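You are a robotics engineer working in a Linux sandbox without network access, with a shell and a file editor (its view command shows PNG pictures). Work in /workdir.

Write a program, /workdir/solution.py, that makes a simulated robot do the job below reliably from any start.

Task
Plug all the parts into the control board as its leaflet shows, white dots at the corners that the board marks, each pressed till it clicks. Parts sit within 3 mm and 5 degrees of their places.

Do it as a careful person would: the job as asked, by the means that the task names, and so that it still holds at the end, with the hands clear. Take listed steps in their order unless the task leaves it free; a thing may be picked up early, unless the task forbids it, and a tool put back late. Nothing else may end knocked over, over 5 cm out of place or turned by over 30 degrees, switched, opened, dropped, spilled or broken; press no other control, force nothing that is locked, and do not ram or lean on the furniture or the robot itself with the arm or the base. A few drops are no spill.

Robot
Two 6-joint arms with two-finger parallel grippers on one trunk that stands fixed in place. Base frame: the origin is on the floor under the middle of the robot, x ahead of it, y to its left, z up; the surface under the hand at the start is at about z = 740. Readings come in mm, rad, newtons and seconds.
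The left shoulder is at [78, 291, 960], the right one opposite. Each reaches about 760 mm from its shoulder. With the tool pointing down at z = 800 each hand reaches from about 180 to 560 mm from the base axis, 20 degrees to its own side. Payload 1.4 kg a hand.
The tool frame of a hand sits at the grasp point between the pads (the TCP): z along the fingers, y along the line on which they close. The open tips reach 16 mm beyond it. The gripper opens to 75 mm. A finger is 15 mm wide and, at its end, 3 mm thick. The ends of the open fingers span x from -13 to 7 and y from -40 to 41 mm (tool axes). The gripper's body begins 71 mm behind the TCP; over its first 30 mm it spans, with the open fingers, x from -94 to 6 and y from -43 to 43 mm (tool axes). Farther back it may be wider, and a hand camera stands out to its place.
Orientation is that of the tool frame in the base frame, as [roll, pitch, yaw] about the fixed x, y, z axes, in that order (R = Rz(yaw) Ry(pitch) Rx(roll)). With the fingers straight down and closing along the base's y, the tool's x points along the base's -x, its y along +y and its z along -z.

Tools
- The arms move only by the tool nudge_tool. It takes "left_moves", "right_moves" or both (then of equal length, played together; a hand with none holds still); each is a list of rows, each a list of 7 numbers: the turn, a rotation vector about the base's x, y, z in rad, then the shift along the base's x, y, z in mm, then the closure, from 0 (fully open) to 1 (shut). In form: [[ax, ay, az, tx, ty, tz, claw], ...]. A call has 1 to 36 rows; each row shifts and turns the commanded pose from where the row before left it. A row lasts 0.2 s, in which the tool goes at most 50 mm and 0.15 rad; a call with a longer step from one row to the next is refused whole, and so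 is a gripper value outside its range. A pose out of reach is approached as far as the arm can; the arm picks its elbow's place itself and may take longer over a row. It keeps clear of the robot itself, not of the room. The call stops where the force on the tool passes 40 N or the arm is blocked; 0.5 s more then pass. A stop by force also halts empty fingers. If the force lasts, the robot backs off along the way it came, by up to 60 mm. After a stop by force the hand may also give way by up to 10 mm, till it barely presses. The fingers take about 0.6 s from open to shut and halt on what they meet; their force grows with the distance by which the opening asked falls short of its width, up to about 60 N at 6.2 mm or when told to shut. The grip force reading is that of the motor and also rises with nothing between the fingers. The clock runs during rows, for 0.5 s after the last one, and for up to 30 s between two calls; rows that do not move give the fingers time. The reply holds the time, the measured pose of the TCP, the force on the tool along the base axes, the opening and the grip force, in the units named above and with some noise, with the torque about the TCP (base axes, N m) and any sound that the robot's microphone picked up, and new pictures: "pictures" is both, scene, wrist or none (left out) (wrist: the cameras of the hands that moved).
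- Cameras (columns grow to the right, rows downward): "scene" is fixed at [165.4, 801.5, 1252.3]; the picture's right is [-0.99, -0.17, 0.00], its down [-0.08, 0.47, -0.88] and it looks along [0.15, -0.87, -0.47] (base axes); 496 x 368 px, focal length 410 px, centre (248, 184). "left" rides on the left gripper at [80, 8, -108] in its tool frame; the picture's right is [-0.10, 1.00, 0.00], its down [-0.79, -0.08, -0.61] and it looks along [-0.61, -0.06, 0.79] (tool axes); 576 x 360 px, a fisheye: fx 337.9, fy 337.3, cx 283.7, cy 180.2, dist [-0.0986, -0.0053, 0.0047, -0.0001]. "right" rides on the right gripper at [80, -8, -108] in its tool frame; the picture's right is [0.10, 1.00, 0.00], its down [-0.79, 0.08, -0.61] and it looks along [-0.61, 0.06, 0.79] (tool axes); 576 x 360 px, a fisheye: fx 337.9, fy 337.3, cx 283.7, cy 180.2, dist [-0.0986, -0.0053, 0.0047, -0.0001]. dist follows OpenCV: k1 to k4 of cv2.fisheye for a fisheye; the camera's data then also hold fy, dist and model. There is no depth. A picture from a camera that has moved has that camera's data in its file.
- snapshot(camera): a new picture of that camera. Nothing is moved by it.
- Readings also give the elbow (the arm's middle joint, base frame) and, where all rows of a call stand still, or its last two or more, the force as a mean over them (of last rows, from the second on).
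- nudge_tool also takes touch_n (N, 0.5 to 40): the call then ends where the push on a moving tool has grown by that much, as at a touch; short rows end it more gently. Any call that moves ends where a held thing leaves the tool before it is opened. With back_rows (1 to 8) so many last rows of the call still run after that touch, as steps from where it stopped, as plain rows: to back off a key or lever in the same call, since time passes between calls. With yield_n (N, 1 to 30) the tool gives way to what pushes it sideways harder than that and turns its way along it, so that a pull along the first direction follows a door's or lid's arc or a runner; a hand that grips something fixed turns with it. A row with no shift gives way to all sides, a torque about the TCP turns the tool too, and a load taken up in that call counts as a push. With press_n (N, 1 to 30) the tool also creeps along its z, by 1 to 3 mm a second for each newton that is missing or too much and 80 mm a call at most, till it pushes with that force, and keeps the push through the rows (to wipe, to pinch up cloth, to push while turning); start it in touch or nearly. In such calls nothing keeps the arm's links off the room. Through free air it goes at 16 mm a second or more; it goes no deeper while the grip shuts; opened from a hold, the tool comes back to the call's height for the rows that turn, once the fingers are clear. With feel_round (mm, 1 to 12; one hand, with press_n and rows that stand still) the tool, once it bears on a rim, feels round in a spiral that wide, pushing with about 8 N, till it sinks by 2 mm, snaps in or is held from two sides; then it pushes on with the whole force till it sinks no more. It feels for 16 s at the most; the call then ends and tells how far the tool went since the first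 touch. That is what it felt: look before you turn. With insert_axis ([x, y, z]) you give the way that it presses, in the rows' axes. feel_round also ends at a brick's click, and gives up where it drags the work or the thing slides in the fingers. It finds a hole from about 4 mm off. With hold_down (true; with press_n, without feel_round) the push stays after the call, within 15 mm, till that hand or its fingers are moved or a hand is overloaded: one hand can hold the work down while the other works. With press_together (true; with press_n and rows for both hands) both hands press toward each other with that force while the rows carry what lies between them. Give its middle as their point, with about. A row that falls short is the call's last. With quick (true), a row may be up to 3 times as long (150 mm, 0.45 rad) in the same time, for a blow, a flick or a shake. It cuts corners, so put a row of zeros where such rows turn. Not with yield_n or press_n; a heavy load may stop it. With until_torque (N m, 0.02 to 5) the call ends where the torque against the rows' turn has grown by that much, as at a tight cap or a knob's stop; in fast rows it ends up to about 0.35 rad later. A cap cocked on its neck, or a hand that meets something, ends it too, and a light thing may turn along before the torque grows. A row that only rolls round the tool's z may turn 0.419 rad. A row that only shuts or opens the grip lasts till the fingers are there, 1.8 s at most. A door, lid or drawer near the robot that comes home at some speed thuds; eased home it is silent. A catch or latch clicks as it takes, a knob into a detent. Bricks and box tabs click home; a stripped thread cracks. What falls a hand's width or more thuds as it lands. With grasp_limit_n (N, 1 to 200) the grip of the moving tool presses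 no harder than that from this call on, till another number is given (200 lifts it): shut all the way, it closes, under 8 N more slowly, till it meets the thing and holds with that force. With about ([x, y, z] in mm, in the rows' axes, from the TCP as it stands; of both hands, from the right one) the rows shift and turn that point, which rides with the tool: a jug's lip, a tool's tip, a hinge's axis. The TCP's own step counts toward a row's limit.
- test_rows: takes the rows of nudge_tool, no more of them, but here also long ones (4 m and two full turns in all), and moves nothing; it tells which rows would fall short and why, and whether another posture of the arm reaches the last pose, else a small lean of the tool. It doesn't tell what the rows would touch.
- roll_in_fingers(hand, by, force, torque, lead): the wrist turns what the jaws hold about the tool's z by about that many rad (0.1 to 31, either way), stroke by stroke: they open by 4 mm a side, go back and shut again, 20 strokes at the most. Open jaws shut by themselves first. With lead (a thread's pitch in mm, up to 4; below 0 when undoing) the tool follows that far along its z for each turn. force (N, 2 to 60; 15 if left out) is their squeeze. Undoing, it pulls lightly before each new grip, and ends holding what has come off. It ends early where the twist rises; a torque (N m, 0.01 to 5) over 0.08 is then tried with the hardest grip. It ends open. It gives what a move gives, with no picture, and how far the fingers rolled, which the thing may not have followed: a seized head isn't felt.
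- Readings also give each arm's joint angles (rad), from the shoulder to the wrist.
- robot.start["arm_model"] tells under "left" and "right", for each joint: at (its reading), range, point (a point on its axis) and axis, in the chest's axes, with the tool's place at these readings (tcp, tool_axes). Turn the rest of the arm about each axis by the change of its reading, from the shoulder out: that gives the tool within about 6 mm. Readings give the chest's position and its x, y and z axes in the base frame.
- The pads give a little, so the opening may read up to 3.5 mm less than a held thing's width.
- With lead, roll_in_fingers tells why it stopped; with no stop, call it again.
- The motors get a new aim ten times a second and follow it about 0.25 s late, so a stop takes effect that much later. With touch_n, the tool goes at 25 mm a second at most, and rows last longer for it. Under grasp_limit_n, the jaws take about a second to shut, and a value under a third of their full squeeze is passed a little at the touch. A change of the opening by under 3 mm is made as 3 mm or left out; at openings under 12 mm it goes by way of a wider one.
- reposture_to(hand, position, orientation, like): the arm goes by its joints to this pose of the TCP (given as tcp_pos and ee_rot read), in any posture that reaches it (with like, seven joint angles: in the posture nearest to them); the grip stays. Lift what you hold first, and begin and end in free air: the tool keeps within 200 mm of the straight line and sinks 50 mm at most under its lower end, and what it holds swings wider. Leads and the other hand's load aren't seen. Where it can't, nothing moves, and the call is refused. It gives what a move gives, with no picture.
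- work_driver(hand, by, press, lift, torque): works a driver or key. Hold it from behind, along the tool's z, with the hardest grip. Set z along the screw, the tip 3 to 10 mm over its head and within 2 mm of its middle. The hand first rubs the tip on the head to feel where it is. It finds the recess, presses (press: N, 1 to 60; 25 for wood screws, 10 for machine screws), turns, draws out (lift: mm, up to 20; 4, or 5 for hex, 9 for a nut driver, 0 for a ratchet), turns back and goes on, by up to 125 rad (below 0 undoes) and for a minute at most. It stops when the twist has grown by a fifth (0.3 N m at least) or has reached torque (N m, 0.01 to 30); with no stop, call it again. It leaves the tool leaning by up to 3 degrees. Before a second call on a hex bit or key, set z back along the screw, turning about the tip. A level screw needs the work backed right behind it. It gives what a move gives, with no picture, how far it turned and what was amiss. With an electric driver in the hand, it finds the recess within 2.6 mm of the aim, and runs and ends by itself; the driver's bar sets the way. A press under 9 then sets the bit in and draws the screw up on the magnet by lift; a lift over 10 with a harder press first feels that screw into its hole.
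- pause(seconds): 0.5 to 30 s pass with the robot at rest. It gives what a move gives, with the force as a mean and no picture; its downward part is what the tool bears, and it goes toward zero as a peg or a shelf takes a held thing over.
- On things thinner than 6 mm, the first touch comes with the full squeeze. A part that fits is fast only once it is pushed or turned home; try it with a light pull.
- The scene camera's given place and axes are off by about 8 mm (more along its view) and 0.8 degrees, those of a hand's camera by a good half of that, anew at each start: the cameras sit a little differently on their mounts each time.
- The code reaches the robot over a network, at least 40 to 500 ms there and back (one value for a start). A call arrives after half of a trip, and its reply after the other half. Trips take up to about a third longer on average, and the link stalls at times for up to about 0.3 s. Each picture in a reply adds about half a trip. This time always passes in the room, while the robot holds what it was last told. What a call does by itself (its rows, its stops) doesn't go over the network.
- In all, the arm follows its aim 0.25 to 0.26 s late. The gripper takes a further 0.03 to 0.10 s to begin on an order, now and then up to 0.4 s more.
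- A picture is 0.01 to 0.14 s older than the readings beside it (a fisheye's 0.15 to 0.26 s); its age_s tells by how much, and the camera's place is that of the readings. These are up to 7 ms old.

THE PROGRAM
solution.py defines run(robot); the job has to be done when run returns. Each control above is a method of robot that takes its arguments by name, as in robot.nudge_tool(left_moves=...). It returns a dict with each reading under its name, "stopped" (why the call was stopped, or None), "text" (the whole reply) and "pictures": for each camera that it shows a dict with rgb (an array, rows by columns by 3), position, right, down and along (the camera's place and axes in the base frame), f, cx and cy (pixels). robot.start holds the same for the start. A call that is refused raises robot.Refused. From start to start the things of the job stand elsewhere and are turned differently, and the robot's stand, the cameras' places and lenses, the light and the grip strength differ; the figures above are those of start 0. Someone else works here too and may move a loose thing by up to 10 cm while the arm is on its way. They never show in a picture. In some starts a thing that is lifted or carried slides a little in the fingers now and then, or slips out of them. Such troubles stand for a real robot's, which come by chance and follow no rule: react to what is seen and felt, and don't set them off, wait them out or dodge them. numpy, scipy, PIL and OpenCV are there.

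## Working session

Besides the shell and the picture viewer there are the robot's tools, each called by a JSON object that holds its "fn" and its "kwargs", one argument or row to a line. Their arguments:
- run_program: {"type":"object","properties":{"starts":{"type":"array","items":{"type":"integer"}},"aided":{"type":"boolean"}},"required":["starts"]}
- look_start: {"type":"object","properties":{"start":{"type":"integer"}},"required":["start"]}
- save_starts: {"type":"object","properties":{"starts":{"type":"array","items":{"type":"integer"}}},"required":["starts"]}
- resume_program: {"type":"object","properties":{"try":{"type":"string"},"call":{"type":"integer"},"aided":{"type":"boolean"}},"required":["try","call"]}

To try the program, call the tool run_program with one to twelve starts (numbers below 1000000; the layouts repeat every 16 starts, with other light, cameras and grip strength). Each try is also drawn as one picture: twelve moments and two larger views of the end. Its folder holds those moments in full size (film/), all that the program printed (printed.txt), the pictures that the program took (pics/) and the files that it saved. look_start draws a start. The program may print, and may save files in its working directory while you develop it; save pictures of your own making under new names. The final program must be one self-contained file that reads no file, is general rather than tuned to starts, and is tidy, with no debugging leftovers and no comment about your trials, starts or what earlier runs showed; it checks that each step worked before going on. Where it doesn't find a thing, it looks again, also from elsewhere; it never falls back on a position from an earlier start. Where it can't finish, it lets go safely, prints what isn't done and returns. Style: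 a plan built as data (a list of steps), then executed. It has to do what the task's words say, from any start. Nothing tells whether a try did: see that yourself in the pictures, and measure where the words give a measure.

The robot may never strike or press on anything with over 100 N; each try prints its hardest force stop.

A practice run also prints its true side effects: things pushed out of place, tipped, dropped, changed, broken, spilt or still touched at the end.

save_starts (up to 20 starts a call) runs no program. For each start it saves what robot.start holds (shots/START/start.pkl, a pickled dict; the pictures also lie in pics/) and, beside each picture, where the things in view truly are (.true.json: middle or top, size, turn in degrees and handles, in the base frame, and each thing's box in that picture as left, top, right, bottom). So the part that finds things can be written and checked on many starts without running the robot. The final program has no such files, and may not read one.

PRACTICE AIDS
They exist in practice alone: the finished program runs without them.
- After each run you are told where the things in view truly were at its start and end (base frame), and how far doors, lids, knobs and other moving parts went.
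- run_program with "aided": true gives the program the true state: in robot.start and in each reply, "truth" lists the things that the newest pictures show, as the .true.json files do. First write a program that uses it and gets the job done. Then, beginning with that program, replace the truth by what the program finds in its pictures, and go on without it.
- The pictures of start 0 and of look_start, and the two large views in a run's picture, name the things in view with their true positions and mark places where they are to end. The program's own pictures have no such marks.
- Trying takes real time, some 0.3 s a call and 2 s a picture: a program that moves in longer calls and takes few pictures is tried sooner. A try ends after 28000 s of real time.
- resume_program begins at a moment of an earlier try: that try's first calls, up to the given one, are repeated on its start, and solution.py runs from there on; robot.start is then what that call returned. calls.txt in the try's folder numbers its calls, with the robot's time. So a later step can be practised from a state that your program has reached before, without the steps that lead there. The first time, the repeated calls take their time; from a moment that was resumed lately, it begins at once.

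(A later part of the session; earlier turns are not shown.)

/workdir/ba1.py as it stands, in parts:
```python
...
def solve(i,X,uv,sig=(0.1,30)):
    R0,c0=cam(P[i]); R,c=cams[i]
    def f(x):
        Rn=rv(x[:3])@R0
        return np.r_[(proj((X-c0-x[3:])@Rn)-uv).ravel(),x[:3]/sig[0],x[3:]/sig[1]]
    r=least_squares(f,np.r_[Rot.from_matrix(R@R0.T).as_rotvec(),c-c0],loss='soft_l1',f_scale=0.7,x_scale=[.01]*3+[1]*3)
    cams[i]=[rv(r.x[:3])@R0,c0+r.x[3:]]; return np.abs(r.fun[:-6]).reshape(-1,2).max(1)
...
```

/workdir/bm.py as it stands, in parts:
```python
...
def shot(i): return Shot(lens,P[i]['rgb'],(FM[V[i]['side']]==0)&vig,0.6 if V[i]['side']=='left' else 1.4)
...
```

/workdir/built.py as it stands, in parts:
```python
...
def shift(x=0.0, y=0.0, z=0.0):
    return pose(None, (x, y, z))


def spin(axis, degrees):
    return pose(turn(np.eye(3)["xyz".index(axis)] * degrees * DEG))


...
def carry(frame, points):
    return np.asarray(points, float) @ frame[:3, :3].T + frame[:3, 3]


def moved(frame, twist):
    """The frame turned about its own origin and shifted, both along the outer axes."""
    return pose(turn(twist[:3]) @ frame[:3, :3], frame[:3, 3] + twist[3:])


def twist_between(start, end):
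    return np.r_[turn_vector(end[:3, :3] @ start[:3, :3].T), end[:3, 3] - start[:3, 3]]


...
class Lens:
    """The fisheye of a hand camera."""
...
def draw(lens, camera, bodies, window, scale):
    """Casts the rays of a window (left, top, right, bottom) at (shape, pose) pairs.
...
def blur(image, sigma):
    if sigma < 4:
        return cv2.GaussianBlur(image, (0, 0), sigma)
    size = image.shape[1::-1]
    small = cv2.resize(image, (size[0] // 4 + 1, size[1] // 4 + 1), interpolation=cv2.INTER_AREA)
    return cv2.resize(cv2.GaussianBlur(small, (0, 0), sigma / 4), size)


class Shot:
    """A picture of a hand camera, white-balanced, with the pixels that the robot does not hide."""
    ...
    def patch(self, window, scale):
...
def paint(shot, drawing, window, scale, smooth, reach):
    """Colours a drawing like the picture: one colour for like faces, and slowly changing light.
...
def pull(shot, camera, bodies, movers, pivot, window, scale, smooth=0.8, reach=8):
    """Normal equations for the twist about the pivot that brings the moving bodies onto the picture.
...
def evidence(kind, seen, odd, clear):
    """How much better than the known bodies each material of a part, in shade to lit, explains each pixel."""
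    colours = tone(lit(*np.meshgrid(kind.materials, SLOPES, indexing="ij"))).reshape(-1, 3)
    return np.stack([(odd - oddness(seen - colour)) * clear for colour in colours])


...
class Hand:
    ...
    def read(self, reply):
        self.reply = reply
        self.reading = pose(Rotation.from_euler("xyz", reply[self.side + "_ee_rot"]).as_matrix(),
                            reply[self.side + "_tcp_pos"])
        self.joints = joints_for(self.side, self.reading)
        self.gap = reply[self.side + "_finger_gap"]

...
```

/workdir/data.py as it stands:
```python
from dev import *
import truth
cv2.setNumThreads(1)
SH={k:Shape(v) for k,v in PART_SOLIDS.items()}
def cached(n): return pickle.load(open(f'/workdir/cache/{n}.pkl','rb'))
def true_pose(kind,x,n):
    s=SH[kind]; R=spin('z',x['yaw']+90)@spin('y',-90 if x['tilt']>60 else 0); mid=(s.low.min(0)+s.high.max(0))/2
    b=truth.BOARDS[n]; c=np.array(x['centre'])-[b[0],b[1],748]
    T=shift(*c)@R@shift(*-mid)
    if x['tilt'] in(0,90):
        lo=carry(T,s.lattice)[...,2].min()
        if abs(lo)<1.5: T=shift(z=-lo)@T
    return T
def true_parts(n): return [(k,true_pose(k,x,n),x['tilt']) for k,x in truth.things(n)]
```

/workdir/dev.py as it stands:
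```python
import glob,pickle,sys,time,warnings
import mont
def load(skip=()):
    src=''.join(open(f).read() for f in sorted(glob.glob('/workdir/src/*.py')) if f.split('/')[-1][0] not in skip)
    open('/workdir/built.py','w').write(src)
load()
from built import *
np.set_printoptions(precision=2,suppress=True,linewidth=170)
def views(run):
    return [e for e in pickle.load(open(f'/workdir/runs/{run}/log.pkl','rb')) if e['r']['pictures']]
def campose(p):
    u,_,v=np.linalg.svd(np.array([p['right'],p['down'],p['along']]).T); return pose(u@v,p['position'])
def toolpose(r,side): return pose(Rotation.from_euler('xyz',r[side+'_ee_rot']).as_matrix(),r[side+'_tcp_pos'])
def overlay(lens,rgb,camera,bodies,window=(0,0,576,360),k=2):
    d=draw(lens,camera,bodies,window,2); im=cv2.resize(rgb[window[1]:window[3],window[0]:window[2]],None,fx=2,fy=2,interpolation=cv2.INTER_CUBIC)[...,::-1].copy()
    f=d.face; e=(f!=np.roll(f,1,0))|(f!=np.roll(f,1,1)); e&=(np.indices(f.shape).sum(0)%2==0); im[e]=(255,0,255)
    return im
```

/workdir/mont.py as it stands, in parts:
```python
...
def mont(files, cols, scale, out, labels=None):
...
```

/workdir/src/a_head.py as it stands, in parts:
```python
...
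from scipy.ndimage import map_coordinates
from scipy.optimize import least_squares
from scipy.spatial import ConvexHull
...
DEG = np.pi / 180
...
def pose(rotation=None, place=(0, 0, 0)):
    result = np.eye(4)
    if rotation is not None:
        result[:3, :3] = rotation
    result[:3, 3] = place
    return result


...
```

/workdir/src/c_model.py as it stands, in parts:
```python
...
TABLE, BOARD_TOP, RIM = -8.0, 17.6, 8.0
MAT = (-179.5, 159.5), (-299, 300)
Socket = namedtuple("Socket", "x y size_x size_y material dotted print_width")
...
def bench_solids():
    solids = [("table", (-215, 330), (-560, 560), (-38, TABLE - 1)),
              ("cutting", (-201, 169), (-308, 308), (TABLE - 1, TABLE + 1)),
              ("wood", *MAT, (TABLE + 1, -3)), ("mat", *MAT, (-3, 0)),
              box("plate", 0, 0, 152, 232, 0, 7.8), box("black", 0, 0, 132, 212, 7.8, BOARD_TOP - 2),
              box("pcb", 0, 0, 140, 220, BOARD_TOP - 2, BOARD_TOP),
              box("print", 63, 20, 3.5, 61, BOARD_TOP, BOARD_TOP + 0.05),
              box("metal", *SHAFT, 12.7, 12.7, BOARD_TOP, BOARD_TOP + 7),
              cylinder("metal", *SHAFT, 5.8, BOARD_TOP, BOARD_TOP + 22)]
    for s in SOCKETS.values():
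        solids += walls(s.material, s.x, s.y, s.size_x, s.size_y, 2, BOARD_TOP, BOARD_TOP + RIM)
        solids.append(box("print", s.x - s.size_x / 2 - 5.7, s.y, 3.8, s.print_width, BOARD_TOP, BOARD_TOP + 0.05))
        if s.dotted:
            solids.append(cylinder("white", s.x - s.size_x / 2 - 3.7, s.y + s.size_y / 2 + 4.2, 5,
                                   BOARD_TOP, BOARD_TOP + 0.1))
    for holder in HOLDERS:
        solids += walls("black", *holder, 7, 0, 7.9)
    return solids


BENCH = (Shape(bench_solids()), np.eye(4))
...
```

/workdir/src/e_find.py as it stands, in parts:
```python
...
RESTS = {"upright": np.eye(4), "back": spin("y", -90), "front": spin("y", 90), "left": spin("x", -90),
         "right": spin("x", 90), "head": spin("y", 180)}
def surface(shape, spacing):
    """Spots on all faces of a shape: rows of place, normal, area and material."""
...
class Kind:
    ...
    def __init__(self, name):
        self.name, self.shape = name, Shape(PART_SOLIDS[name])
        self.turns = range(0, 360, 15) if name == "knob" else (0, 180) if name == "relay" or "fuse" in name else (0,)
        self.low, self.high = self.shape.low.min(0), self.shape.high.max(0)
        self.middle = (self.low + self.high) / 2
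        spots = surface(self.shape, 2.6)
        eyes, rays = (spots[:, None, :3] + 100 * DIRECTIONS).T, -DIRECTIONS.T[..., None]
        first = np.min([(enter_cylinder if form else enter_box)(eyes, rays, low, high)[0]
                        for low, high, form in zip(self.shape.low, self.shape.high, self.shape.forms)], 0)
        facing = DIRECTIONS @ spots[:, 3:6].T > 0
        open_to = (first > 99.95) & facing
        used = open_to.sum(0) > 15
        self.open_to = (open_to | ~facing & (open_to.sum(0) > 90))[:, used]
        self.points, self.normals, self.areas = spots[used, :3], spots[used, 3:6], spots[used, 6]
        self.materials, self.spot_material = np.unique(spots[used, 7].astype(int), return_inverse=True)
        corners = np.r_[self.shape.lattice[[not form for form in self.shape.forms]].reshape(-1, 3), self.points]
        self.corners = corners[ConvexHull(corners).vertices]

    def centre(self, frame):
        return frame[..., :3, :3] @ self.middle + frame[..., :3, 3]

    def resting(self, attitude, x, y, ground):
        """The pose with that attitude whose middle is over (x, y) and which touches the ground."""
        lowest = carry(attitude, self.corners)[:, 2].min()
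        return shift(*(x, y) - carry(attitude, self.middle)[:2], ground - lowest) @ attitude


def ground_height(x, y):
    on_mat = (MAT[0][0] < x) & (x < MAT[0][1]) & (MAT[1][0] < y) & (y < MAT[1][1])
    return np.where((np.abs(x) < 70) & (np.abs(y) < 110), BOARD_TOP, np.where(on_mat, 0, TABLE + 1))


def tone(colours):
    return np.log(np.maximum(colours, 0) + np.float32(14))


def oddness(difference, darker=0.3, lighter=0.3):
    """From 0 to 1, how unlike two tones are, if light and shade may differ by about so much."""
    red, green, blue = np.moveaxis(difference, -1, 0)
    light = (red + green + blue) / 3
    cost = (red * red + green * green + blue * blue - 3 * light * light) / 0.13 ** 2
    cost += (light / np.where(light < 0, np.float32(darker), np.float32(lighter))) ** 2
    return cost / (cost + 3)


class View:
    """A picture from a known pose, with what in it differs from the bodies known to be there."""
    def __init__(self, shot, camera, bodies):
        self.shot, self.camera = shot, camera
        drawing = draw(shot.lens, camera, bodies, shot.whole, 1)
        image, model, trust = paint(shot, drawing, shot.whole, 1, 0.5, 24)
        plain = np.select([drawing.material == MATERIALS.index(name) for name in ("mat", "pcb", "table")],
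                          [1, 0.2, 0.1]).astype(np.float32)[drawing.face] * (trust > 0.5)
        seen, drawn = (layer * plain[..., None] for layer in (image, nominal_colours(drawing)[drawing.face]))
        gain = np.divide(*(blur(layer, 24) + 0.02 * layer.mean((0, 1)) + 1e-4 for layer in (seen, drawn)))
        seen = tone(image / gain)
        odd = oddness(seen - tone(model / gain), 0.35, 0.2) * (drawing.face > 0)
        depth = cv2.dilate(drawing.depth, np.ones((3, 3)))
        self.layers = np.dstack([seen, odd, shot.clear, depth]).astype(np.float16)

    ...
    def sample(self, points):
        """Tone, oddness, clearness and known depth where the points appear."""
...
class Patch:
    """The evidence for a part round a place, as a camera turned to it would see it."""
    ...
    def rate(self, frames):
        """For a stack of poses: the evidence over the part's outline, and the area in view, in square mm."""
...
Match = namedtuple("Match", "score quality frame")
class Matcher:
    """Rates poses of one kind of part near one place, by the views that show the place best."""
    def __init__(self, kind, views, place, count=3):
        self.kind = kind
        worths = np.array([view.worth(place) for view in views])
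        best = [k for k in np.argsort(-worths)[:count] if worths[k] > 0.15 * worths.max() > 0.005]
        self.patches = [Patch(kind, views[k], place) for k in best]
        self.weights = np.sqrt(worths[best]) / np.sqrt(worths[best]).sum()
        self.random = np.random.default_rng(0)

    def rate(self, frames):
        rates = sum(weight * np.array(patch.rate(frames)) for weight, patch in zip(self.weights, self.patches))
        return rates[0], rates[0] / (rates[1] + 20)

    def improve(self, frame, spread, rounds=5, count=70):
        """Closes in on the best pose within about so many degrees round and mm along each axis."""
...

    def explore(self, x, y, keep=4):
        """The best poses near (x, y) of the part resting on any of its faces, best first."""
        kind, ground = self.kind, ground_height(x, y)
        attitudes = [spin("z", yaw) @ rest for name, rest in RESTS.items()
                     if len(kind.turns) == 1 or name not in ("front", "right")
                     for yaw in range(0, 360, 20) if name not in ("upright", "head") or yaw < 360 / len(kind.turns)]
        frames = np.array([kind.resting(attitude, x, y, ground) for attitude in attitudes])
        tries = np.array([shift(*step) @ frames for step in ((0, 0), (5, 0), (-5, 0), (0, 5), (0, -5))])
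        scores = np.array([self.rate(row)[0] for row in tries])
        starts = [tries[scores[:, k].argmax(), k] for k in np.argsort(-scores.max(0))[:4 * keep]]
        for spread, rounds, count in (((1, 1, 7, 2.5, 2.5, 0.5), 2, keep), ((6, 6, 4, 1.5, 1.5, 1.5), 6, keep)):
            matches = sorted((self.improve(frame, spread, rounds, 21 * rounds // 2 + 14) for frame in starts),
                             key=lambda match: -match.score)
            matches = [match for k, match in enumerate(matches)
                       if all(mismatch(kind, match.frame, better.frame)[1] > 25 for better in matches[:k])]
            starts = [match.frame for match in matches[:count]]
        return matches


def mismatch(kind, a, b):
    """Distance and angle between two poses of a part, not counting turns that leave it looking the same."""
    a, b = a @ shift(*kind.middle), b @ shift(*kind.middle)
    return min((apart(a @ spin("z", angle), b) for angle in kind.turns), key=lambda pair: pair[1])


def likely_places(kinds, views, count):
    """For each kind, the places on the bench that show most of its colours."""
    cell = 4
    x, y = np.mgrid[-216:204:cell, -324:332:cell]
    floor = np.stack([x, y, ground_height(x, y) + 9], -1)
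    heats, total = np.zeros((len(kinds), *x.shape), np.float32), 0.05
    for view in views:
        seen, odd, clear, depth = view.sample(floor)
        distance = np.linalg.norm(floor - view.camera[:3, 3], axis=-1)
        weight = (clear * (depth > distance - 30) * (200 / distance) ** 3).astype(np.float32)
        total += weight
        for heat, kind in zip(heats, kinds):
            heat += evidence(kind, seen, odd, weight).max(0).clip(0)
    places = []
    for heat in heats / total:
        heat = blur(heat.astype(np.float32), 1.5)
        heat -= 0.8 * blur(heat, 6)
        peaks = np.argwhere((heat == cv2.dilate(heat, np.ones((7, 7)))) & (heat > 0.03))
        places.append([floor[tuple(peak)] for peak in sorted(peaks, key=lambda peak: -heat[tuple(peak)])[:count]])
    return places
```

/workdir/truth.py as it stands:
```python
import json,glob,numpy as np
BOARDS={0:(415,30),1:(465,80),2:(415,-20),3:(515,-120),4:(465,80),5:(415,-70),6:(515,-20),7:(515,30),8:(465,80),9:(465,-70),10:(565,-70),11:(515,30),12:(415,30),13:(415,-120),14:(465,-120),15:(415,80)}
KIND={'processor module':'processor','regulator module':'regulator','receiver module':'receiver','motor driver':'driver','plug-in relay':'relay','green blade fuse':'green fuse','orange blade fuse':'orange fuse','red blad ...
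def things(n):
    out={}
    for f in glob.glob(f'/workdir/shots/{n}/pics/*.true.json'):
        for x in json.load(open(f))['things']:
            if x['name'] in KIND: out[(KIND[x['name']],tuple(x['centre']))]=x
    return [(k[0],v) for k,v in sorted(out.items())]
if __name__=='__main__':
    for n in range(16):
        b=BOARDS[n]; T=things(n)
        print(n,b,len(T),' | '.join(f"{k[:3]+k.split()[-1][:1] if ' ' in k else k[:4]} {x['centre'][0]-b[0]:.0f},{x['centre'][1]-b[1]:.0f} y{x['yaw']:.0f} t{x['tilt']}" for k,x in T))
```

```bash
cd /workdir; python3 - <<'E'
s=open('src/c_model.py').read()
s=s.replace("MAT = (-179.5, 159.5), (-299, 300)","MAT = (-180.4, 159.5), (-299.5, 301)")
a=s.index('    solids = [("table"'); b=s.index('              box("plate"')
s=s[:a]+'''    solids = [("table", (-217, 330), (-560, 560), (-38, TABLE - 0.6)),
              ("cutting", (-200.6, 169.8), (-308.6, 310), (TABLE - 0.6, TABLE + 0.4)),
              ("wood", *MAT, (TABLE, -1.6)), ("mat", (-178.5, 157.7), (-297, 298.5), (-1.6, 0)),
'''+s[b:]
open('src/c_model.py','w').write(s)
s=open('src/e_find.py').read()
s=s.replace("np.where(on_mat, 0, TABLE + 1))","np.where(on_mat, 0, TABLE))")
s=s.replace("def oddness(difference, darker=0.3, lighter=0.3):","def oddness(difference, hue=0.2, darker=0.35, lighter=0.35):").replace("/ 0.13 ** 2","/ hue ** 2").replace("gain), 0.35, 0.2)","gain), 0.13, 0.35, 0.2)")
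s+='''

def window_round(view, points):
    pixels, size = view.pixels(points), view.shot.lens.size
    low = np.clip(pixels.min(0).astype(int) - 9, 0, size - 20)
    return *low, *np.clip(pixels.max(0).astype(int) + 10, low + 20, size)


def refine(kind, frame, views, bodies, doubt, rounds=5):
    """Moves a part's pose till its edges fit the views. doubt is a 6 x 6 spread about its middle."""
    guess = centred = frame @ shift(*kind.middle)
    prior = np.linalg.inv(doubt)
    for _ in range(rounds):
        information, gradient = prior, prior @ twist_between(guess, centred)
        for view in views:
            window = window_round(view, carry(frame, kind.corners))
            scale = 2 if max(np.subtract(window[2:], window[:2])) < 90 else 1
            more = pull(view.shot, view.camera, bodies + [(kind.shape, frame)], [len(bodies)], centred[:3, 3],
                        window, scale, 0.6 * scale, 12 * scale)
            information, gradient = information + more[0], gradient + more[1]
        centred = moved(centred, -1.3 * np.linalg.solve(information, gradient))
        frame = centred @ shift(*-kind.middle)
    return frame


def doubt(degrees, mm):
    return np.diag(np.r_[np.broadcast_to(degrees, 3) * DEG, np.broadcast_to(mm, 3)] ** 2)


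def blemishes(kind, frames, views, bodies):
    """For rival poses of a part, the area in square mm that the views leave unexplained."""
    points = np.concatenate([carry(frame, kind.corners) for frame in frames])
    areas = np.zeros(len(frames))
    for view in views:
        window = window_round(view, points)
        zoom = np.linalg.norm(points.mean(0) - view.camera[:3, 3]) / view.shot.lens.focus[0] / 2
        for k, frame in enumerate(frames):
            drawing = draw(view.shot.lens, view.camera, bodies + [(kind.shape, frame)], window, 2)
            image, model, _ = paint(view.shot, drawing, window, 2, 1.0, 40)
            odd = oddness(tone(image) - tone(model), 0.2, 0.16, 0.16)
            areas[k] += (odd * view.shot.patch(window, 2)[1]).sum() * zoom ** 2 / len(views)
    return areas


def laid_flat(kind, frame):
    """The pose near this one in which the part rests on a face on level ground, or None if there is none."""
    rest = max(RESTS.values(), key=lambda rest: rest[2, :3] @ frame[2, :3])
    turned = frame[:3, :3] @ rest[:3, :3].T
    x, y, _ = kind.centre(frame)
    flat = kind.resting(spin("z", np.arctan2(turned[1, 0] - turned[0, 1], turned[0, 0] + turned[1, 1]) / DEG) @ rest,
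                        x, y, ground_height(x, y))
    distance, angle = mismatch(kind, flat, frame)
    return flat if distance < 3 and angle < 12 else None
'''
s=s.replace("        self.patches = [Patch(kind, views[k], place) for k in best]\n","        self.views = [views[k] for k in best]\n        self.patches = [Patch(kind, view, place) for view in self.views]\n")
open('src/e_find.py','w').write(s)
E
sed -i 's/^SH=.*/&\nKINDS={k:Kind(k) for k in PART_SOLIDS}/' data.py
cat >> data.py <<'E'
def getviews(n):
    C=cached(n); lens={s:Lens([v for v in C if v['side']==s][0]['p']) for s in('left','right')}
    return [View(Shot(lens[v['side']],v['p']['rgb'],np.unpackbits(v['clear']).reshape(360,576)),v['cam'],[BENCH]) for v in C if v['a']>.6]
E
cat > t.py <<'E'
from data import *
for n in map(int,sys.argv[1:]):
  V=getviews(n); P=likely_places(list(KINDS.values()),V,12)
  for k,T,tilt in true_parts(n):
    K=KINDS[k]; c=K.centre(T); pl=P[list(KINDS).index(k)]; d=[np.linalg.norm(p[:2]-c[:2]) for p in pl]; i=np.argmin(d); t=time.time()
    M=Matcher(K,V,pl[i]); R=M.explore(*pl[i][:2]); F=[refine(K,m.frame,M.views,[BENCH],doubt(8,3)) for m in R]; B=blemishes(K,F,M.views,[BENCH])
    print(f'{k:16}t{tilt} r{i}',' | '.join(f"{m.score:.0f} q{m.quality:.2f} b{b:.0f} "+'%.1f/%.0f'%mismatch(K,f,T) for m,f,b in zip(R,F,B)),round(time.time()-t,1))
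E
export OMP_NUM_THREADS=1 OPENBLAS_NUM_THREADS=1; python3 cache.py >/dev/null; time python3 t.py 10 6
```

```text
driver          t90 r3 138 q0.27 b411 7.0/36 | 129 q0.30 b389 1.8/69 | 109 q0.20 b362 5.7/180 1.9
driver          t90 r4 137 q0.28 b430 3.3/170 | 133 q0.25 b474 9.9/8 | 98 q0.18 b431 3.2/175 | 87 q0.16 b500 3.6/92 1.0
green fuse      t90 r2 302 q0.39 b1005 2.8/38 | 206 q0.27 b963 5.4/71 | 189 q0.26 b1019 5.0/39 | 180 q0.25 b1040 5.3/112 1.0
green terminal  t90 r5 166 q0.36 b406 7.3/36 | 145 q0.31 b395 6.2/161 | 130 q0.30 b399 3.6/109 | 128 q0.28 b363 4.5/84 0.8
green terminal  t90 r0 202 q0.48 b345 3.0/177 | 187 q0.40 b310 2.5/18 | 175 q0.39 b312 2.7/119 | 172 q0.42 b295 1.5/78 0.8
grey terminal   t90 r0 421 q0.48 b500 6.9/42 | 372 q0.45 b501 5.3/162 | 368 q0.46 b476 6.5/179 | 366 q0.46 b522 7.3/176 0.9
knob            t0 r1 204 q0.43 b380 5.7/28 | 115 q0.24 b428 6.6/158 | 98 q0.25 b464 7.8/87 | 94 q0.24 b459 7.1/96 0.5
orange fuse     t90 r0 432 q0.52 b717 2.7/28 | 314 q0.38 b857 5.9/77 | 311 q0.37 b815 6.8/85 | 297 q0.38 b906 7.3/135 0.6
orange terminal t90 r5 215 q0.34 b464 6.7/166 | 204 q0.35 b487 7.5/165 | 202 q0.32 b477 7.0/167 | 196 q0.34 b489 7.7/170 0.6
processor       t21 r9 425 q0.44 b1114 7.4/22 | 255 q0.27 b1092 7.3/169 | 253 q0.27 b1094 7.3/87 | 240 q0.26 b1011 7.8/168 0.7
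receiver        t0 r2 291 q0.38 b613 6.8/39 | 236 q0.30 b523 5.9/174 | 198 q0.26 b607 6.9/160 | 186 q0.25 b576 6.7/84 0.6
red fuse        t90 r0 467 q0.54 b817 7.5/13 | 344 q0.39 b747 5.8/78 | 326 q0.40 b755 6.3/79 | 319 q0.44 b727 5.8/139 0.7
regulator       t0 r1 181 q0.36 b284 3.3/11 | 144 q0.30 b353 5.0/46 | 134 q0.28 b293 3.6/45 | 124 q0.24 b294 3.6/169 0.7
relay           t90 r1 500 q0.55 b1030 8.7/44 | 412 q0.51 b955 4.9/68 | 349 q0.39 b975 10.1/90 | 336 q0.38 b948 6.5/162 0.8
relay           t90 r0 500 q0.59 b639 5.8/14 | 392 q0.45 b594 2.8/97 | 379 q0.45 b577 0.9/86 0.6
driver          t96 r2 180 q0.32 b610 2.8/24 | 169 q0.28 b617 6.3/172 | 138 q0.27 b577 2.3/97 | 125 q0.26 b627 5.2/87 1.3
driver          t90 r4 140 q0.23 b459 5.1/168 | 138 q0.24 b422 2.9/24 | 111 q0.21 b501 4.7/88 | 103 q0.20 b531 6.7/93 0.6
green fuse      t90 r0 500 q0.61 b427 3.7/16 | 370 q0.45 b484 5.4/83 | 346 q0.41 b473 1.9/85 0.6
green terminal  t90 r4 162 q0.36 b262 6.1/158 | 155 q0.35 b232 3.7/170 | 139 q0.32 b236 2.8/174 | 131 q0.31 b221 2.2/113 0.5
green terminal  t90 r2 190 q0.43 b237 3.6/166 | 178 q0.37 b210 4.0/18 | 163 q0.38 b190 2.3/82 | 153 q0.34 b218 3.7/94 0.5
grey terminal   t90 r1 371 q0.48 b480 5.5/173 | 354 q0.46 b424 2.8/168 | 354 q0.43 b471 5.2/35 | 339 q0.43 b442 5.0/176 0.6
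knob            t0 r0 231 q0.49 b283 2.2/17 | 126 q0.27 b405 2.9/153 | 101 q0.24 b420 3.4/72 | 100 q0.23 b418 4.0/66 0.7
orange fuse     t88 r1 344 q0.45 b940 4.6/36 | 270 q0.35 b952 5.7/88 | 249 q0.34 b947 4.4/63 0.4
orange terminal t111 r0 289 q0.48 b386 6.0/167 | 288 q0.44 b428 7.6/156 | 286 q0.47 b507 8.6/170 | 283 q0.43 b406 7.4/158 0.6
processor       t0 r11 39 q0.04 b479 6.7/21 | -99 q-0.14 b585 5.1/147 | -113 q-0.15 b563 3.9/97 | -113 q-0.14 b573 4.5/173 0.8
receiver        t0 r3 264 q0.32 b438 3.5/13 | 199 q0.26 b497 2.2/175 | 173 q0.22 b498 3.7/174 | 171 q0.22 b507 3.5/161 0.6
red fuse        t90 r0 425 q0.55 b486 4.1/12 | 306 q0.42 b480 4.8/172 | 290 q0.41 b439 5.6/118 | 289 q0.39 b543 5.6/82 0.6
regulator       t35 r9 126 q0.25 b621 75.4/80 | 114 q0.22 b719 72.3/95 | 112 q0.22 b671 75.2/30 | 102 q0.21 b727 76.0/100 0.4
relay           t90 r0 439 q0.50 b704 6.6/22 | 374 q0.48 b710 5.2/85 | 359 q0.41 b633 3.2/42 0.4
relay           t90 r1 431 q0.53 b498 5.0/22 | 315 q0.41 b487 5.4/144 | 300 q0.35 b561 4.1/97 | 286 q0.33 b621 6.3/90 0.6
real	0m26.885s
user	0m26.208s
sys	0m0.668s
```

```bash
cd /workdir; python3 - <<'E'
s=open('src/e_find.py').read()
s=s.replace("prior, prior @ twist_between(guess, centred)","prior, prior @ twist_between(centred, guess)").replace("moved(centred, -1.3 *","moved(centred, 1.3 *")
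open('src/e_find.py','w').write(s)
E
export OMP_NUM_THREADS=1 OPENBLAS_NUM_THREADS=1; time python3 t.py 10 6
```

```text
driver          t90 r3 138 q0.27 b181 0.7/1 | 129 q0.30 b315 6.6/89 | 109 q0.20 b254 2.0/174 2.0
driver          t90 r4 137 q0.28 b286 2.7/164 | 133 q0.25 b239 0.9/2 | 98 q0.18 b349 3.3/171 | 87 q0.16 b384 1.8/86 1.1
green fuse      t90 r2 302 q0.39 b687 0.7/20 | 206 q0.27 b831 4.8/73 | 189 q0.26 b761 1.7/22 | 180 q0.25 b852 6.6/107 1.0
green terminal  t90 r5 166 q0.36 b174 0.4/2 | 145 q0.31 b229 3.0/176 | 130 q0.30 b246 2.0/87 | 128 q0.28 b258 2.4/94 0.7
green terminal  t90 r0 202 q0.48 b198 3.2/179 | 187 q0.40 b167 1.0/3 | 175 q0.39 b261 3.3/118 | 172 q0.42 b251 3.6/80 0.7
grey terminal   t90 r0 421 q0.48 b224 0.8/2 | 372 q0.45 b370 3.9/166 | 368 q0.46 b395 1.5/177 | 366 q0.46 b348 3.4/179 1.2
knob            t0 r1 204 q0.43 b125 0.5/4 | 115 q0.24 b230 0.6/176 | 98 q0.25 b344 4.7/110 | 94 q0.24 b350 4.6/71 0.9
orange fuse     t90 r0 432 q0.52 b471 0.4/1 | 314 q0.38 b664 1.7/89 | 311 q0.37 b681 2.0/94 | 297 q0.38 b716 7.3/158 0.9
orange terminal t90 r5 215 q0.34 b260 2.6/179 | 204 q0.35 b268 2.7/164 | 202 q0.32 b269 3.1/170 | 196 q0.34 b280 2.8/168 1.0
processor       t21 r9 425 q0.44 b729 1.0/22 | 255 q0.27 b851 2.3/174 | 253 q0.27 b843 2.6/102 | 240 q0.26 b849 3.7/171 1.2
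receiver        t0 r2 291 q0.38 b204 0.5/0 | 236 q0.30 b334 0.5/180 | 198 q0.26 b450 1.6/175 | 186 q0.25 b456 2.1/92 0.9
red fuse        t90 r0 467 q0.54 b303 0.4/1 | 344 q0.39 b574 0.7/87 | 326 q0.40 b584 0.5/89 | 319 q0.44 b582 5.8/134 0.8
regulator       t0 r1 181 q0.36 b137 0.8/1 | 144 q0.30 b196 1.0/12 | 134 q0.28 b174 0.8/10 | 124 q0.24 b222 0.4/179 0.8
relay           t90 r1 500 q0.55 b488 0.4/1 | 412 q0.51 b692 4.1/86 | 349 q0.39 b650 5.7/90 | 336 q0.38 b673 8.2/178 1.1
relay           t90 r0 500 q0.59 b278 0.3/2 | 392 q0.45 b381 6.2/90 | 379 q0.45 b416 6.3/89 0.7
driver          t96 r2 180 q0.32 b414 1.3/20 | 169 q0.28 b463 2.3/158 | 138 q0.27 b463 3.1/72 | 125 q0.26 b514 2.5/94 1.6
driver          t90 r4 140 q0.23 b348 2.0/170 | 138 q0.24 b293 0.7/2 | 111 q0.21 b362 2.6/76 | 103 q0.20 b372 2.0/107 0.6
green fuse      t90 r0 500 q0.61 b233 1.8/2 | 370 q0.45 b389 3.2/89 | 346 q0.41 b416 2.2/84 0.6
green terminal  t90 r4 162 q0.36 b139 1.3/180 | 155 q0.35 b152 1.8/163 | 139 q0.32 b164 1.4/173 | 131 q0.31 b181 1.8/88 0.5
green terminal  t90 r2 190 q0.43 b122 1.9/179 | 178 q0.37 b99 0.7/3 | 163 q0.38 b164 1.5/92 | 153 q0.34 b174 1.8/98 0.5
grey terminal   t90 r1 371 q0.48 b330 4.4/163 | 354 q0.46 b306 2.3/180 | 354 q0.43 b213 1.1/4 | 339 q0.43 b366 3.7/180 0.6
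knob            t0 r0 231 q0.49 b140 0.7/4 | 126 q0.27 b254 0.7/178 | 101 q0.24 b367 1.8/92 | 100 q0.23 b352 2.2/90 0.6
orange fuse     t88 r1 344 q0.45 b729 1.0/14 | 270 q0.35 b854 2.5/87 | 249 q0.34 b896 3.9/59 0.5
orange terminal t111 r0 289 q0.48 b280 3.7/180 | 288 q0.44 b274 4.0/174 | 286 q0.47 b289 4.0/177 | 283 q0.43 b273 3.8/175 0.6
processor       t0 r11 39 q0.04 b316 0.6/1 | -99 q-0.14 b617 13.0/168 | -113 q-0.15 b597 8.7/84 | -113 q-0.14 b549 4.9/180 1.1
receiver        t0 r3 264 q0.32 b212 0.8/1 | 199 q0.26 b388 2.2/171 | 173 q0.22 b417 3.5/169 | 171 q0.22 b421 3.8/173 0.6
red fuse        t90 r0 425 q0.55 b215 0.7/2 | 306 q0.42 b358 9.7/171 | 290 q0.41 b404 6.5/126 | 289 q0.39 b417 1.6/91 0.6
regulator       t35 r9 126 q0.25 b545 76.7/77 | 114 q0.22 b643 75.4/115 | 112 q0.22 b611 76.4/16 | 102 q0.21 b649 77.5/66 0.5
relay           t90 r0 439 q0.50 b275 0.7/3 | 374 q0.48 b497 3.7/88 | 359 q0.41 b322 1.2/8 0.4
relay           t90 r1 431 q0.53 b243 0.9/1 | 315 q0.41 b390 8.2/178 | 300 q0.35 b338 4.9/88 | 286 q0.33 b366 6.4/90 0.6
real	0m31.877s
user	0m31.157s
sys	0m0.712s
```

```bash
cd /workdir; cat > t2.py <<'E'
from data import *
ims=[]
for n,name in [a.split(':') for a in sys.argv[1:]]:
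  n=int(n); V=getviews(n)
  for k,T,tilt in true_parts(n):
    if k!=name.replace('_',' '): continue
    K=KINDS[k]; c=K.centre(T); M=Matcher(K,V,c); row=[]
    for v in (M.views*3)[:3]:
        u=v.pixels(c).astype(int); u=np.clip(u,36,[540,324]); sl=np.s_[u[1]-36:u[1]+36,u[0]-36:u[0]+36]; L=v.layers[sl].astype(np.float32)
        e=evidence(K,L[...,:3],L[...,3],L[...,4]).max(0)
        row+=[cv2.resize(x.clip(0,255).astype(np.uint8),(180,180),interpolation=cv2.INTER_CUBIC)[::-1,::-1,::-1] for x in (np.exp(L[...,:3])-14,L[...,3:4].repeat(3,2)*255,np.dstack([-e,e,0*e])*255)]
    ims+=row
mont.mont(ims,9,1,'v/a.png')
E
python3 t2.py 6:processor 6:regulator 6:driver 6:green_terminal 10:orange_terminal
```

```text
(no output)
```

View /workdir/v/a.png

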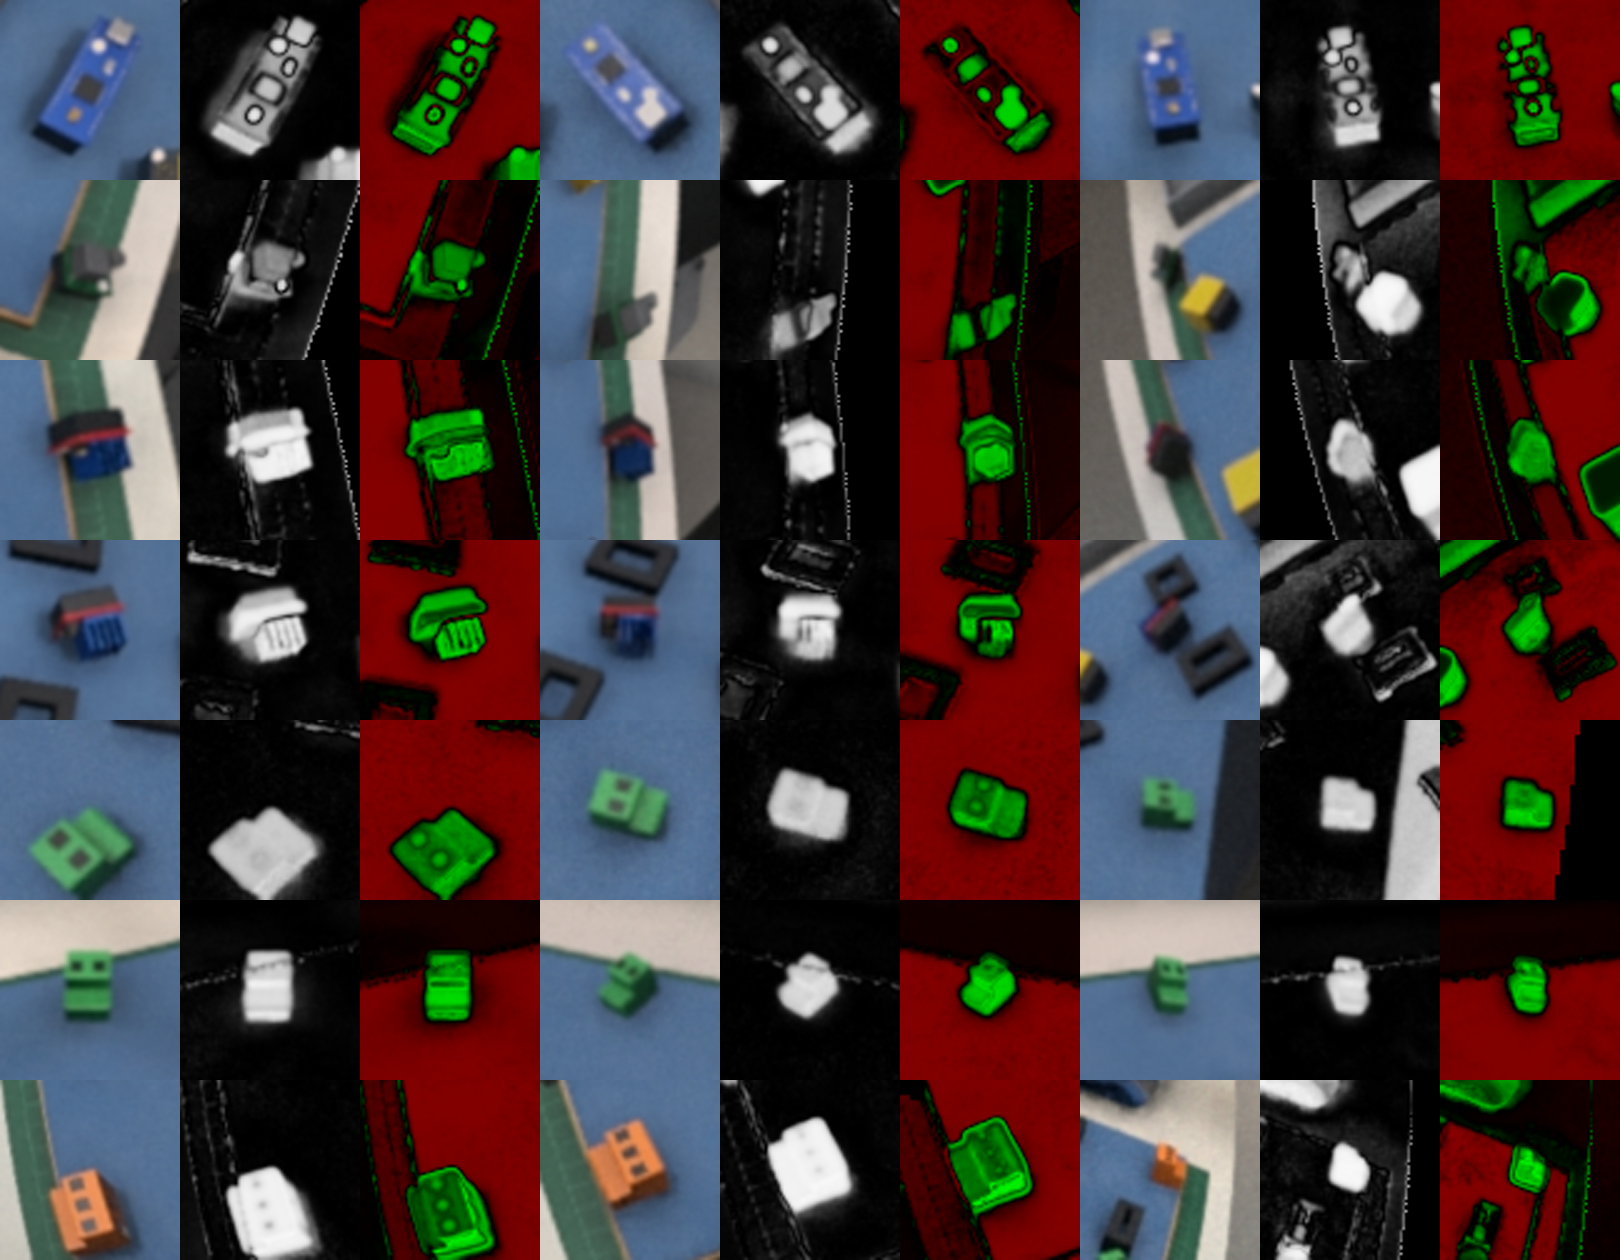

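```bash
cd /workdir; python3 - <<'E'
s=open('src/e_find.py').read()
s=s.replace('''        odd = oddness(seen - tone(model / gain), 0.13, 0.35, 0.2) * (drawing.face > 0)
''','''        on_mat = blur(np.float32(drawing.material == MATERIALS.index("mat"))[drawing.face], 1.5)
        odd = oddness(seen - tone(model / gain), 0.15 - 0.09 * on_mat, 0.35, 0.25 - 0.15 * on_mat) * (drawing.face > 0)
''').replace("np.float32(darker), np.float32(lighter)","np.float32(darker), np.float32(lighter)")
a=s.index("    def explore"); b=s.index("def mismatch")
s=s[:a]+'''    def explore(self, x, y):
        """The best poses near (x, y) of the part resting on any of its faces, best first."""
        kind, ground = self.kind, ground_height(x, y)
        frames = np.array([kind.resting(attitude, x, y, ground) for attitude in kind.attitudes])
        tries = np.array([shift(*step) @ frames for step in ((0, 0), (5, 0), (-5, 0), (0, 5), (0, -5))])
        scores = np.array([self.rate(row)[0] for row in tries])
        starts = [tries[scores[:, k].argmax(), k] for k in np.argsort(-scores.max(0))[:10]]
        rough = distinct(kind, [self.improve(frame, (1, 1, 7, 2.5, 2.5, 0.5), 2, 35) for frame in starts])
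        return distinct(kind, [self.improve(match.frame, (7, 7, 4, 1.5, 1.5, 1.5)) for match in rough[:3]])

    def decide(self, matches, bodies):
        """The pose whose drawing fits best, among the matches and the other ways up of the best one."""
        kind = self.kind
        centred = matches[0].frame @ shift(*kind.middle)
        rivals = [self.improve(centred @ pose(way) @ shift(*-kind.middle), (3, 3, 3, 1.5, 1.5, 1.5), 3, 42)
                  for way in Rotation.create_group("O").as_matrix()]
        rivals = distinct(kind, matches + rivals)
        frames = [match.frame for k, match in enumerate(rivals[:14])
                  if k < 2 or match.score > 0.6 * rivals[0].score and (k < 5 or usual(match.frame))]
        for keep, rounds in ((3, 2), (1, 4)):
            frames = [refine(kind, frame, self.views, bodies, doubt(8, 3), rounds) for frame in frames]
            flaws = blemishes(kind, frames, self.views, bodies) - [12 * usual(frame) for frame in frames]
            frames = [frames[k] for k in np.argsort(flaws)[:keep] if flaws[k] < flaws.min() + 70]
        return Match(*np.ravel(self.rate(frames[0][None])), frames[0])


def usual(frame):
    """Loose parts mostly stand or lie on their backs."""
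    return max(frame[2, 0], frame[2, 2]) > 0.75


def distinct(kind, matches):
    matches = sorted(matches, key=lambda match: -match.score)
    return [match for k, match in enumerate(matches)
            if all(mismatch(kind, match.frame, better.frame)[1] > 25 for better in matches[:k])]


'''+s[b:]
s=s.replace('''        spots = surface(self.shape, 2.6)
''','''        self.attitudes = [spin("z", yaw) @ rest for face, rest in RESTS.items()
                          if len(self.turns) == 1 or face not in ("front", "right") for yaw in range(0, 360, 20)
                          if face not in ("upright", "head") or yaw < 360 / len(self.turns)]
        spots = surface(self.shape, 2.6)
''')
a=s.index("def mismatch"); b=s.index("def window_round")
s=s[:a]+'''def mismatch(kind, a, b):
    """Distance and angle between two poses of a part, not counting turns that leave it looking the same."""
    between, angles = b[:3, :3].T @ a[:3, :3], np.array(kind.turns) * DEG
    trace = ((between[0, 0] + between[1, 1]) * np.cos(angles) + (between[0, 1] - between[1, 0]) * np.sin(angles)).max()
    return np.linalg.norm(kind.centre(a) - kind.centre(b)), np.arccos(min((trace + between[2, 2] - 1) / 2, 1)) / DEG


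def likely_places(kinds, views):
    """The places on the bench where something stands out, and how well each kind's colours fit there."""
    cell = 4
    x, y = np.mgrid[-216:204:cell, -324:332:cell]
    floor = np.stack([x, y, ground_height(x, y) + 9], -1)
    heats, total = np.zeros((len(kinds) + 1, *x.shape), np.float32), 0.05
    for view in views:
        seen, odd, clear, depth = view.sample(floor)
        distance = np.linalg.norm(floor - view.camera[:3, 3], axis=-1)
        weight = (clear * (depth > distance - 30) * (200 / distance) ** 3).astype(np.float32)
        total += weight
        heats += [evidence(kind, seen, odd, weight).max(0).clip(0) for kind in kinds] + [odd * weight]
    heats = [blur(heat.astype(np.float32), 1.6) for heat in heats / total]
    heats = np.array([heat - cv2.morphologyEx(heat, cv2.MORPH_OPEN, np.ones((13, 13))) for heat in heats])
    peaks = (heats[-1] == cv2.dilate(heats[-1], np.ones((7, 7)))) & (heats[-1] > 0.15)
    return floor[peaks], heats[:-1, peaks]


def find_parts(kinds, views, bodies, tries=6):
    """A match for each of the kinds, which may repeat, or None where nothing fits."""
    different = list(dict.fromkeys(kinds))
    places, heats = likely_places(different, views)
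    scores, found = np.zeros((len(different), len(places) + len(kinds))), {}
    for row, kind in enumerate(different):
        for column in np.argsort(-heats[row])[:tries + kinds.count(kind)]:
            matcher = Matcher(kind, views, places[column])
            if matcher.views and heats[row, column] > 0.3 * heats[row].max():
                found[kind, column] = matches = matcher.explore(*places[column, :2])
                scores[row, column] = matches[0].score if matches[0].quality > 0.15 else -1
    while True:
        columns = linear_sum_assignment(scores[[different.index(kind) for kind in kinds]] ** 3, maximize=True)[1]
        chosen = sorted((found[kind, column][0].score, column, kind.centre(found[kind, column][0].frame))
                        for kind, column in zip(kinds, columns) if scores[different.index(kind), column] > 0)
        doubles = [a[1] for a, b in itertools.combinations(chosen, 2) if np.linalg.norm(a[2] - b[2]) < 13]
        if not doubles:
            break
        scores[:, doubles[0]] = -1
    return [Matcher(kind, views, kind.centre(found[kind, column][0].frame)).decide(found[kind, column], bodies)
            if scores[different.index(kind), column] > 0 else None for kind, column in zip(kinds, columns)]


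'''+s[b:]
s=s.replace("scores[[different.index(kind) for kind in kinds]] ** 3","scores[[different.index(kind) for kind in kinds]]")
open('src/e_find.py','w').write(s)
s=open('src/a_head.py').read()
s=s.replace("import least_squares","import least_squares, linear_sum_assignment")
open('src/a_head.py','w').write(s)
E
cat > t.py <<'E'
from data import *
from multiprocessing import Pool
def one(n):
  V=getviews(n); TP=true_parts(n); t=time.time(); kinds=[KINDS[k] for k,_,_ in TP]
  R=find_parts(kinds,V,[BENCH]); t=time.time()-t; out=[]; E=[]
  for (k,T,tilt) in TP:
    c=[(*mismatch(KINDS[k],m.frame,T),m.quality,m.frame) for kk,m in zip(kinds,R) if m and kk.name==k]
    if not c: out.append(k+' MISSING'); continue
    d,a,q,F=min(c,key=lambda x:x[0])
    if tilt not in(0,90): out.append(f'({k} t{tilt}/{np.arccos(F[2,2])/DEG:.0f} {d:.1f}/{a:.0f} q{q:.2f})')
    elif d>2 or a>6 or q<.25: out.append(f'{k} {d:.1f}/{a:.0f} q{q:.2f}')
    else: E.append((d,a))
  print(n,f'{t:.0f}s',np.mean(E,0),'; '.join(out),flush=True)
  pickle.dump([(k.name,m and m.frame) for k,m in zip(kinds,R)],open(f'cache/found{n}.pkl','wb'))
if __name__=='__main__': Pool(2).map(one,list(map(int,sys.argv[1:])) or range(15),1)
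E
export OMP_NUM_THREADS=1 OPENBLAS_NUM_THREADS=1; time python3 t.py
```

```text
1 23s [0.64 1.85] processor MISSING; receiver 1.4/111 q0.44
0 24s [0.75 1.41] (driver t97/97 1.6/115 q0.20); green terminal 0.4/6 q0.56; (knob t29/27 0.5/27 q0.30)
2 25s [0.72 1.92] (processor t86/83 0.7/179 q0.48); relay 1.5/28 q0.40
3 27s [0.84 1.88] (driver t115/112 1.2/23 q0.27); processor MISSING
4 20s [0.7  1.53] driver 0.8/2 q0.20; (relay t112/108 0.4/18 q0.38)
5 22s [0.71 1.95] driver 157.5/77 q0.43; knob 4.2/6 q0.52; processor 162.7/84 q0.34
6 22s [0.87 1.94] (driver t96/97 1.2/22 q0.29); knob 0.7/8 q0.59; (orange fuse t88/90 1.0/14 q0.42); (orange terminal t111/93 3.7/175 q0.40); regulator MISSING
7 23s [0.82 1.72] processor MISSING; regulator 1.5/3 q0.24
9 18s [0.67 1.72] (driver t100/89 209.4/5 q0.48); processor MISSING; red fuse 0.6/21 q0.41
8 25s [0.81 2.1 ] 
10 22s [0.59 1.69] green fuse 0.7/20 q0.35; processor MISSING
11 24s [0.74 1.87] driver 4.5/123 q0.29; (knob t28/26 1.7/26 q0.30); (orange terminal t112/90 3.7/171 q0.40); (regulator t82/82 1.5/115 q0.28)
12 24s [0.76 1.41] knob 0.6/7 q0.39; relay 0.3/26 q0.43
13 24s [0.74 1.96] knob 1.6/7 q0.56; orange fuse MISSING; processor MISSING
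14 23s [0.78 2.25] driver 123.1/140 q0.18; green terminal 1.3/6 q0.31; processor MISSING; (regulator t82/91 119.8/163 q0.42)
real	3m17.842s
user	6m7.242s
sys	0m3.632s
```

```bash
cd /workdir; cat > t3.py <<'E'
from data import *
for n,name in [a.split(':') for a in sys.argv[1:]]:
  n=int(n); V=getviews(n); KK=list(KINDS.values()); places,heats=likely_places(KK,V)
  for k,T,tilt in true_parts(n):
    if k!=name.replace('_',' '): continue
    K=KINDS[k]; c=K.centre(T); d=np.linalg.norm(places[:,:2]-c[:2],axis=1); i=d.argmin(); h=heats[KK.index(K)]
    M=Matcher(K,V,places[i]); R=M.explore(*places[i,:2])
    print(n,k,c.round(),len(places),'d %.0f rank %d heat %.2f/%.2f'%(d[i],(h>h[i]).sum(),h[i],h.max()),'true',np.ravel(M.rate(T[None])),[f"{m.score:.0f} q{m.quality:.2f} %.1f/%.0f"%mismatch(K,m.frame,T) for m in R],len(M.views))
E
python3 t3.py 1:processor 3:processor 7:processor 10:processor 13:processor 5:driver 6:regulator 13:orange_fuse 9:driver 14:driver 14:regulator; python3 t2.py 1:processor 3:processor 7:processor 1:receiver 0:driver 11:regulator
```

```text
1 processor [-140.   68.    9.] 23 d 11 rank 7 heat 0.49/0.77 true [469.95   0.41] ['483 q0.43 0.5/2', '324 q0.29 0.8/180', '196 q0.19 2.5/180'] 3
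3 processor [116.  66.   9.] 27 d 8 rank 7 heat 0.47/0.76 true [359.75   0.38] ['372 q0.38 0.9/1', '266 q0.27 0.8/178', '161 q0.18 2.5/80'] 3
7 processor [-135.  256.    9.] 25 d 12 rank 7 heat 0.47/0.72 true [352.92   0.34] ['362 q0.34 1.2/2', '238 q0.23 1.0/180', '125 q0.12 3.2/180'] 3
10 processor [-188.  209.    7.] 27 d 10 rank 7 heat 0.46/0.80 true [232.01   0.22] ['353 q0.36 3.6/18', '236 q0.25 3.6/100', '224 q0.24 4.8/171'] 3
13 processor [138. 267.   9.] 23 d 9 rank 7 heat 0.50/0.76 true [433.38   0.41] ['453 q0.44 1.0/4', '290 q0.27 1.9/179', '157 q0.15 2.2/179'] 3
5 driver [-118.   73.    8.] 27 d 2 rank 4 heat 0.51/0.79 true [247.18   0.43] ['251 q0.44 1.1/5', '230 q0.40 3.2/170', '225 q0.39 2.5/95'] 3
5 driver [-52. 216.   8.] 27 d 0 rank 5 heat 0.49/0.79 true [215.34   0.39] ['223 q0.40 1.2/4', '187 q0.34 2.4/164', '177 q0.36 2.6/95'] 3
6 regulator [-191.  276.    5.] 29 d 5 rank 10 heat 0.22/0.76 true [-1.9 -0. ] ['47 q0.11 2.1/59', '38 q0.09 6.8/179', '37 q0.09 6.8/171'] 3
13 orange fuse [-189.   52.    0.] 23 d 3 rank 7 heat 0.40/0.73 true [262.1    0.31] ['314 q0.40 0.7/19', '203 q0.27 9.9/161', '194 q0.28 6.7/140'] 3
9 driver [-192.  245.    0.] 25 d 3 rank 10 heat 0.27/0.65 true [10.89  0.02] ['37 q0.09 3.8/114', '34 q0.07 0.8/16', '14 q0.03 1.2/168'] 3
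9 driver [  3. 170.   8.] 25 d 2 rank 4 heat 0.51/0.65 true [251.78   0.48] ['270 q0.48 0.4/5', '245 q0.42 2.0/88', '233 q0.39 3.8/179'] 3
14 driver [-177.   24.    8.] 25 d 1 rank 4 heat 0.44/0.79 true [179.2    0.32] ['197 q0.34 1.7/9', '166 q0.29 3.3/168', '157 q0.29 2.3/93'] 3
14 driver [-51. 215.   8.] 25 d 1 rank 3 heat 0.53/0.79 true [217.88   0.41] ['222 q0.43 0.9/8', '200 q0.39 2.3/175', '196 q0.46 4.7/78'] 3
14 regulator [-123.  312.    3.] 25 d 1 rank 8 heat 0.32/0.74 true [74.54  0.18] ['96 q0.23 2.0/16', '95 q0.23 2.2/167', '86 q0.23 3.2/97'] 3
```

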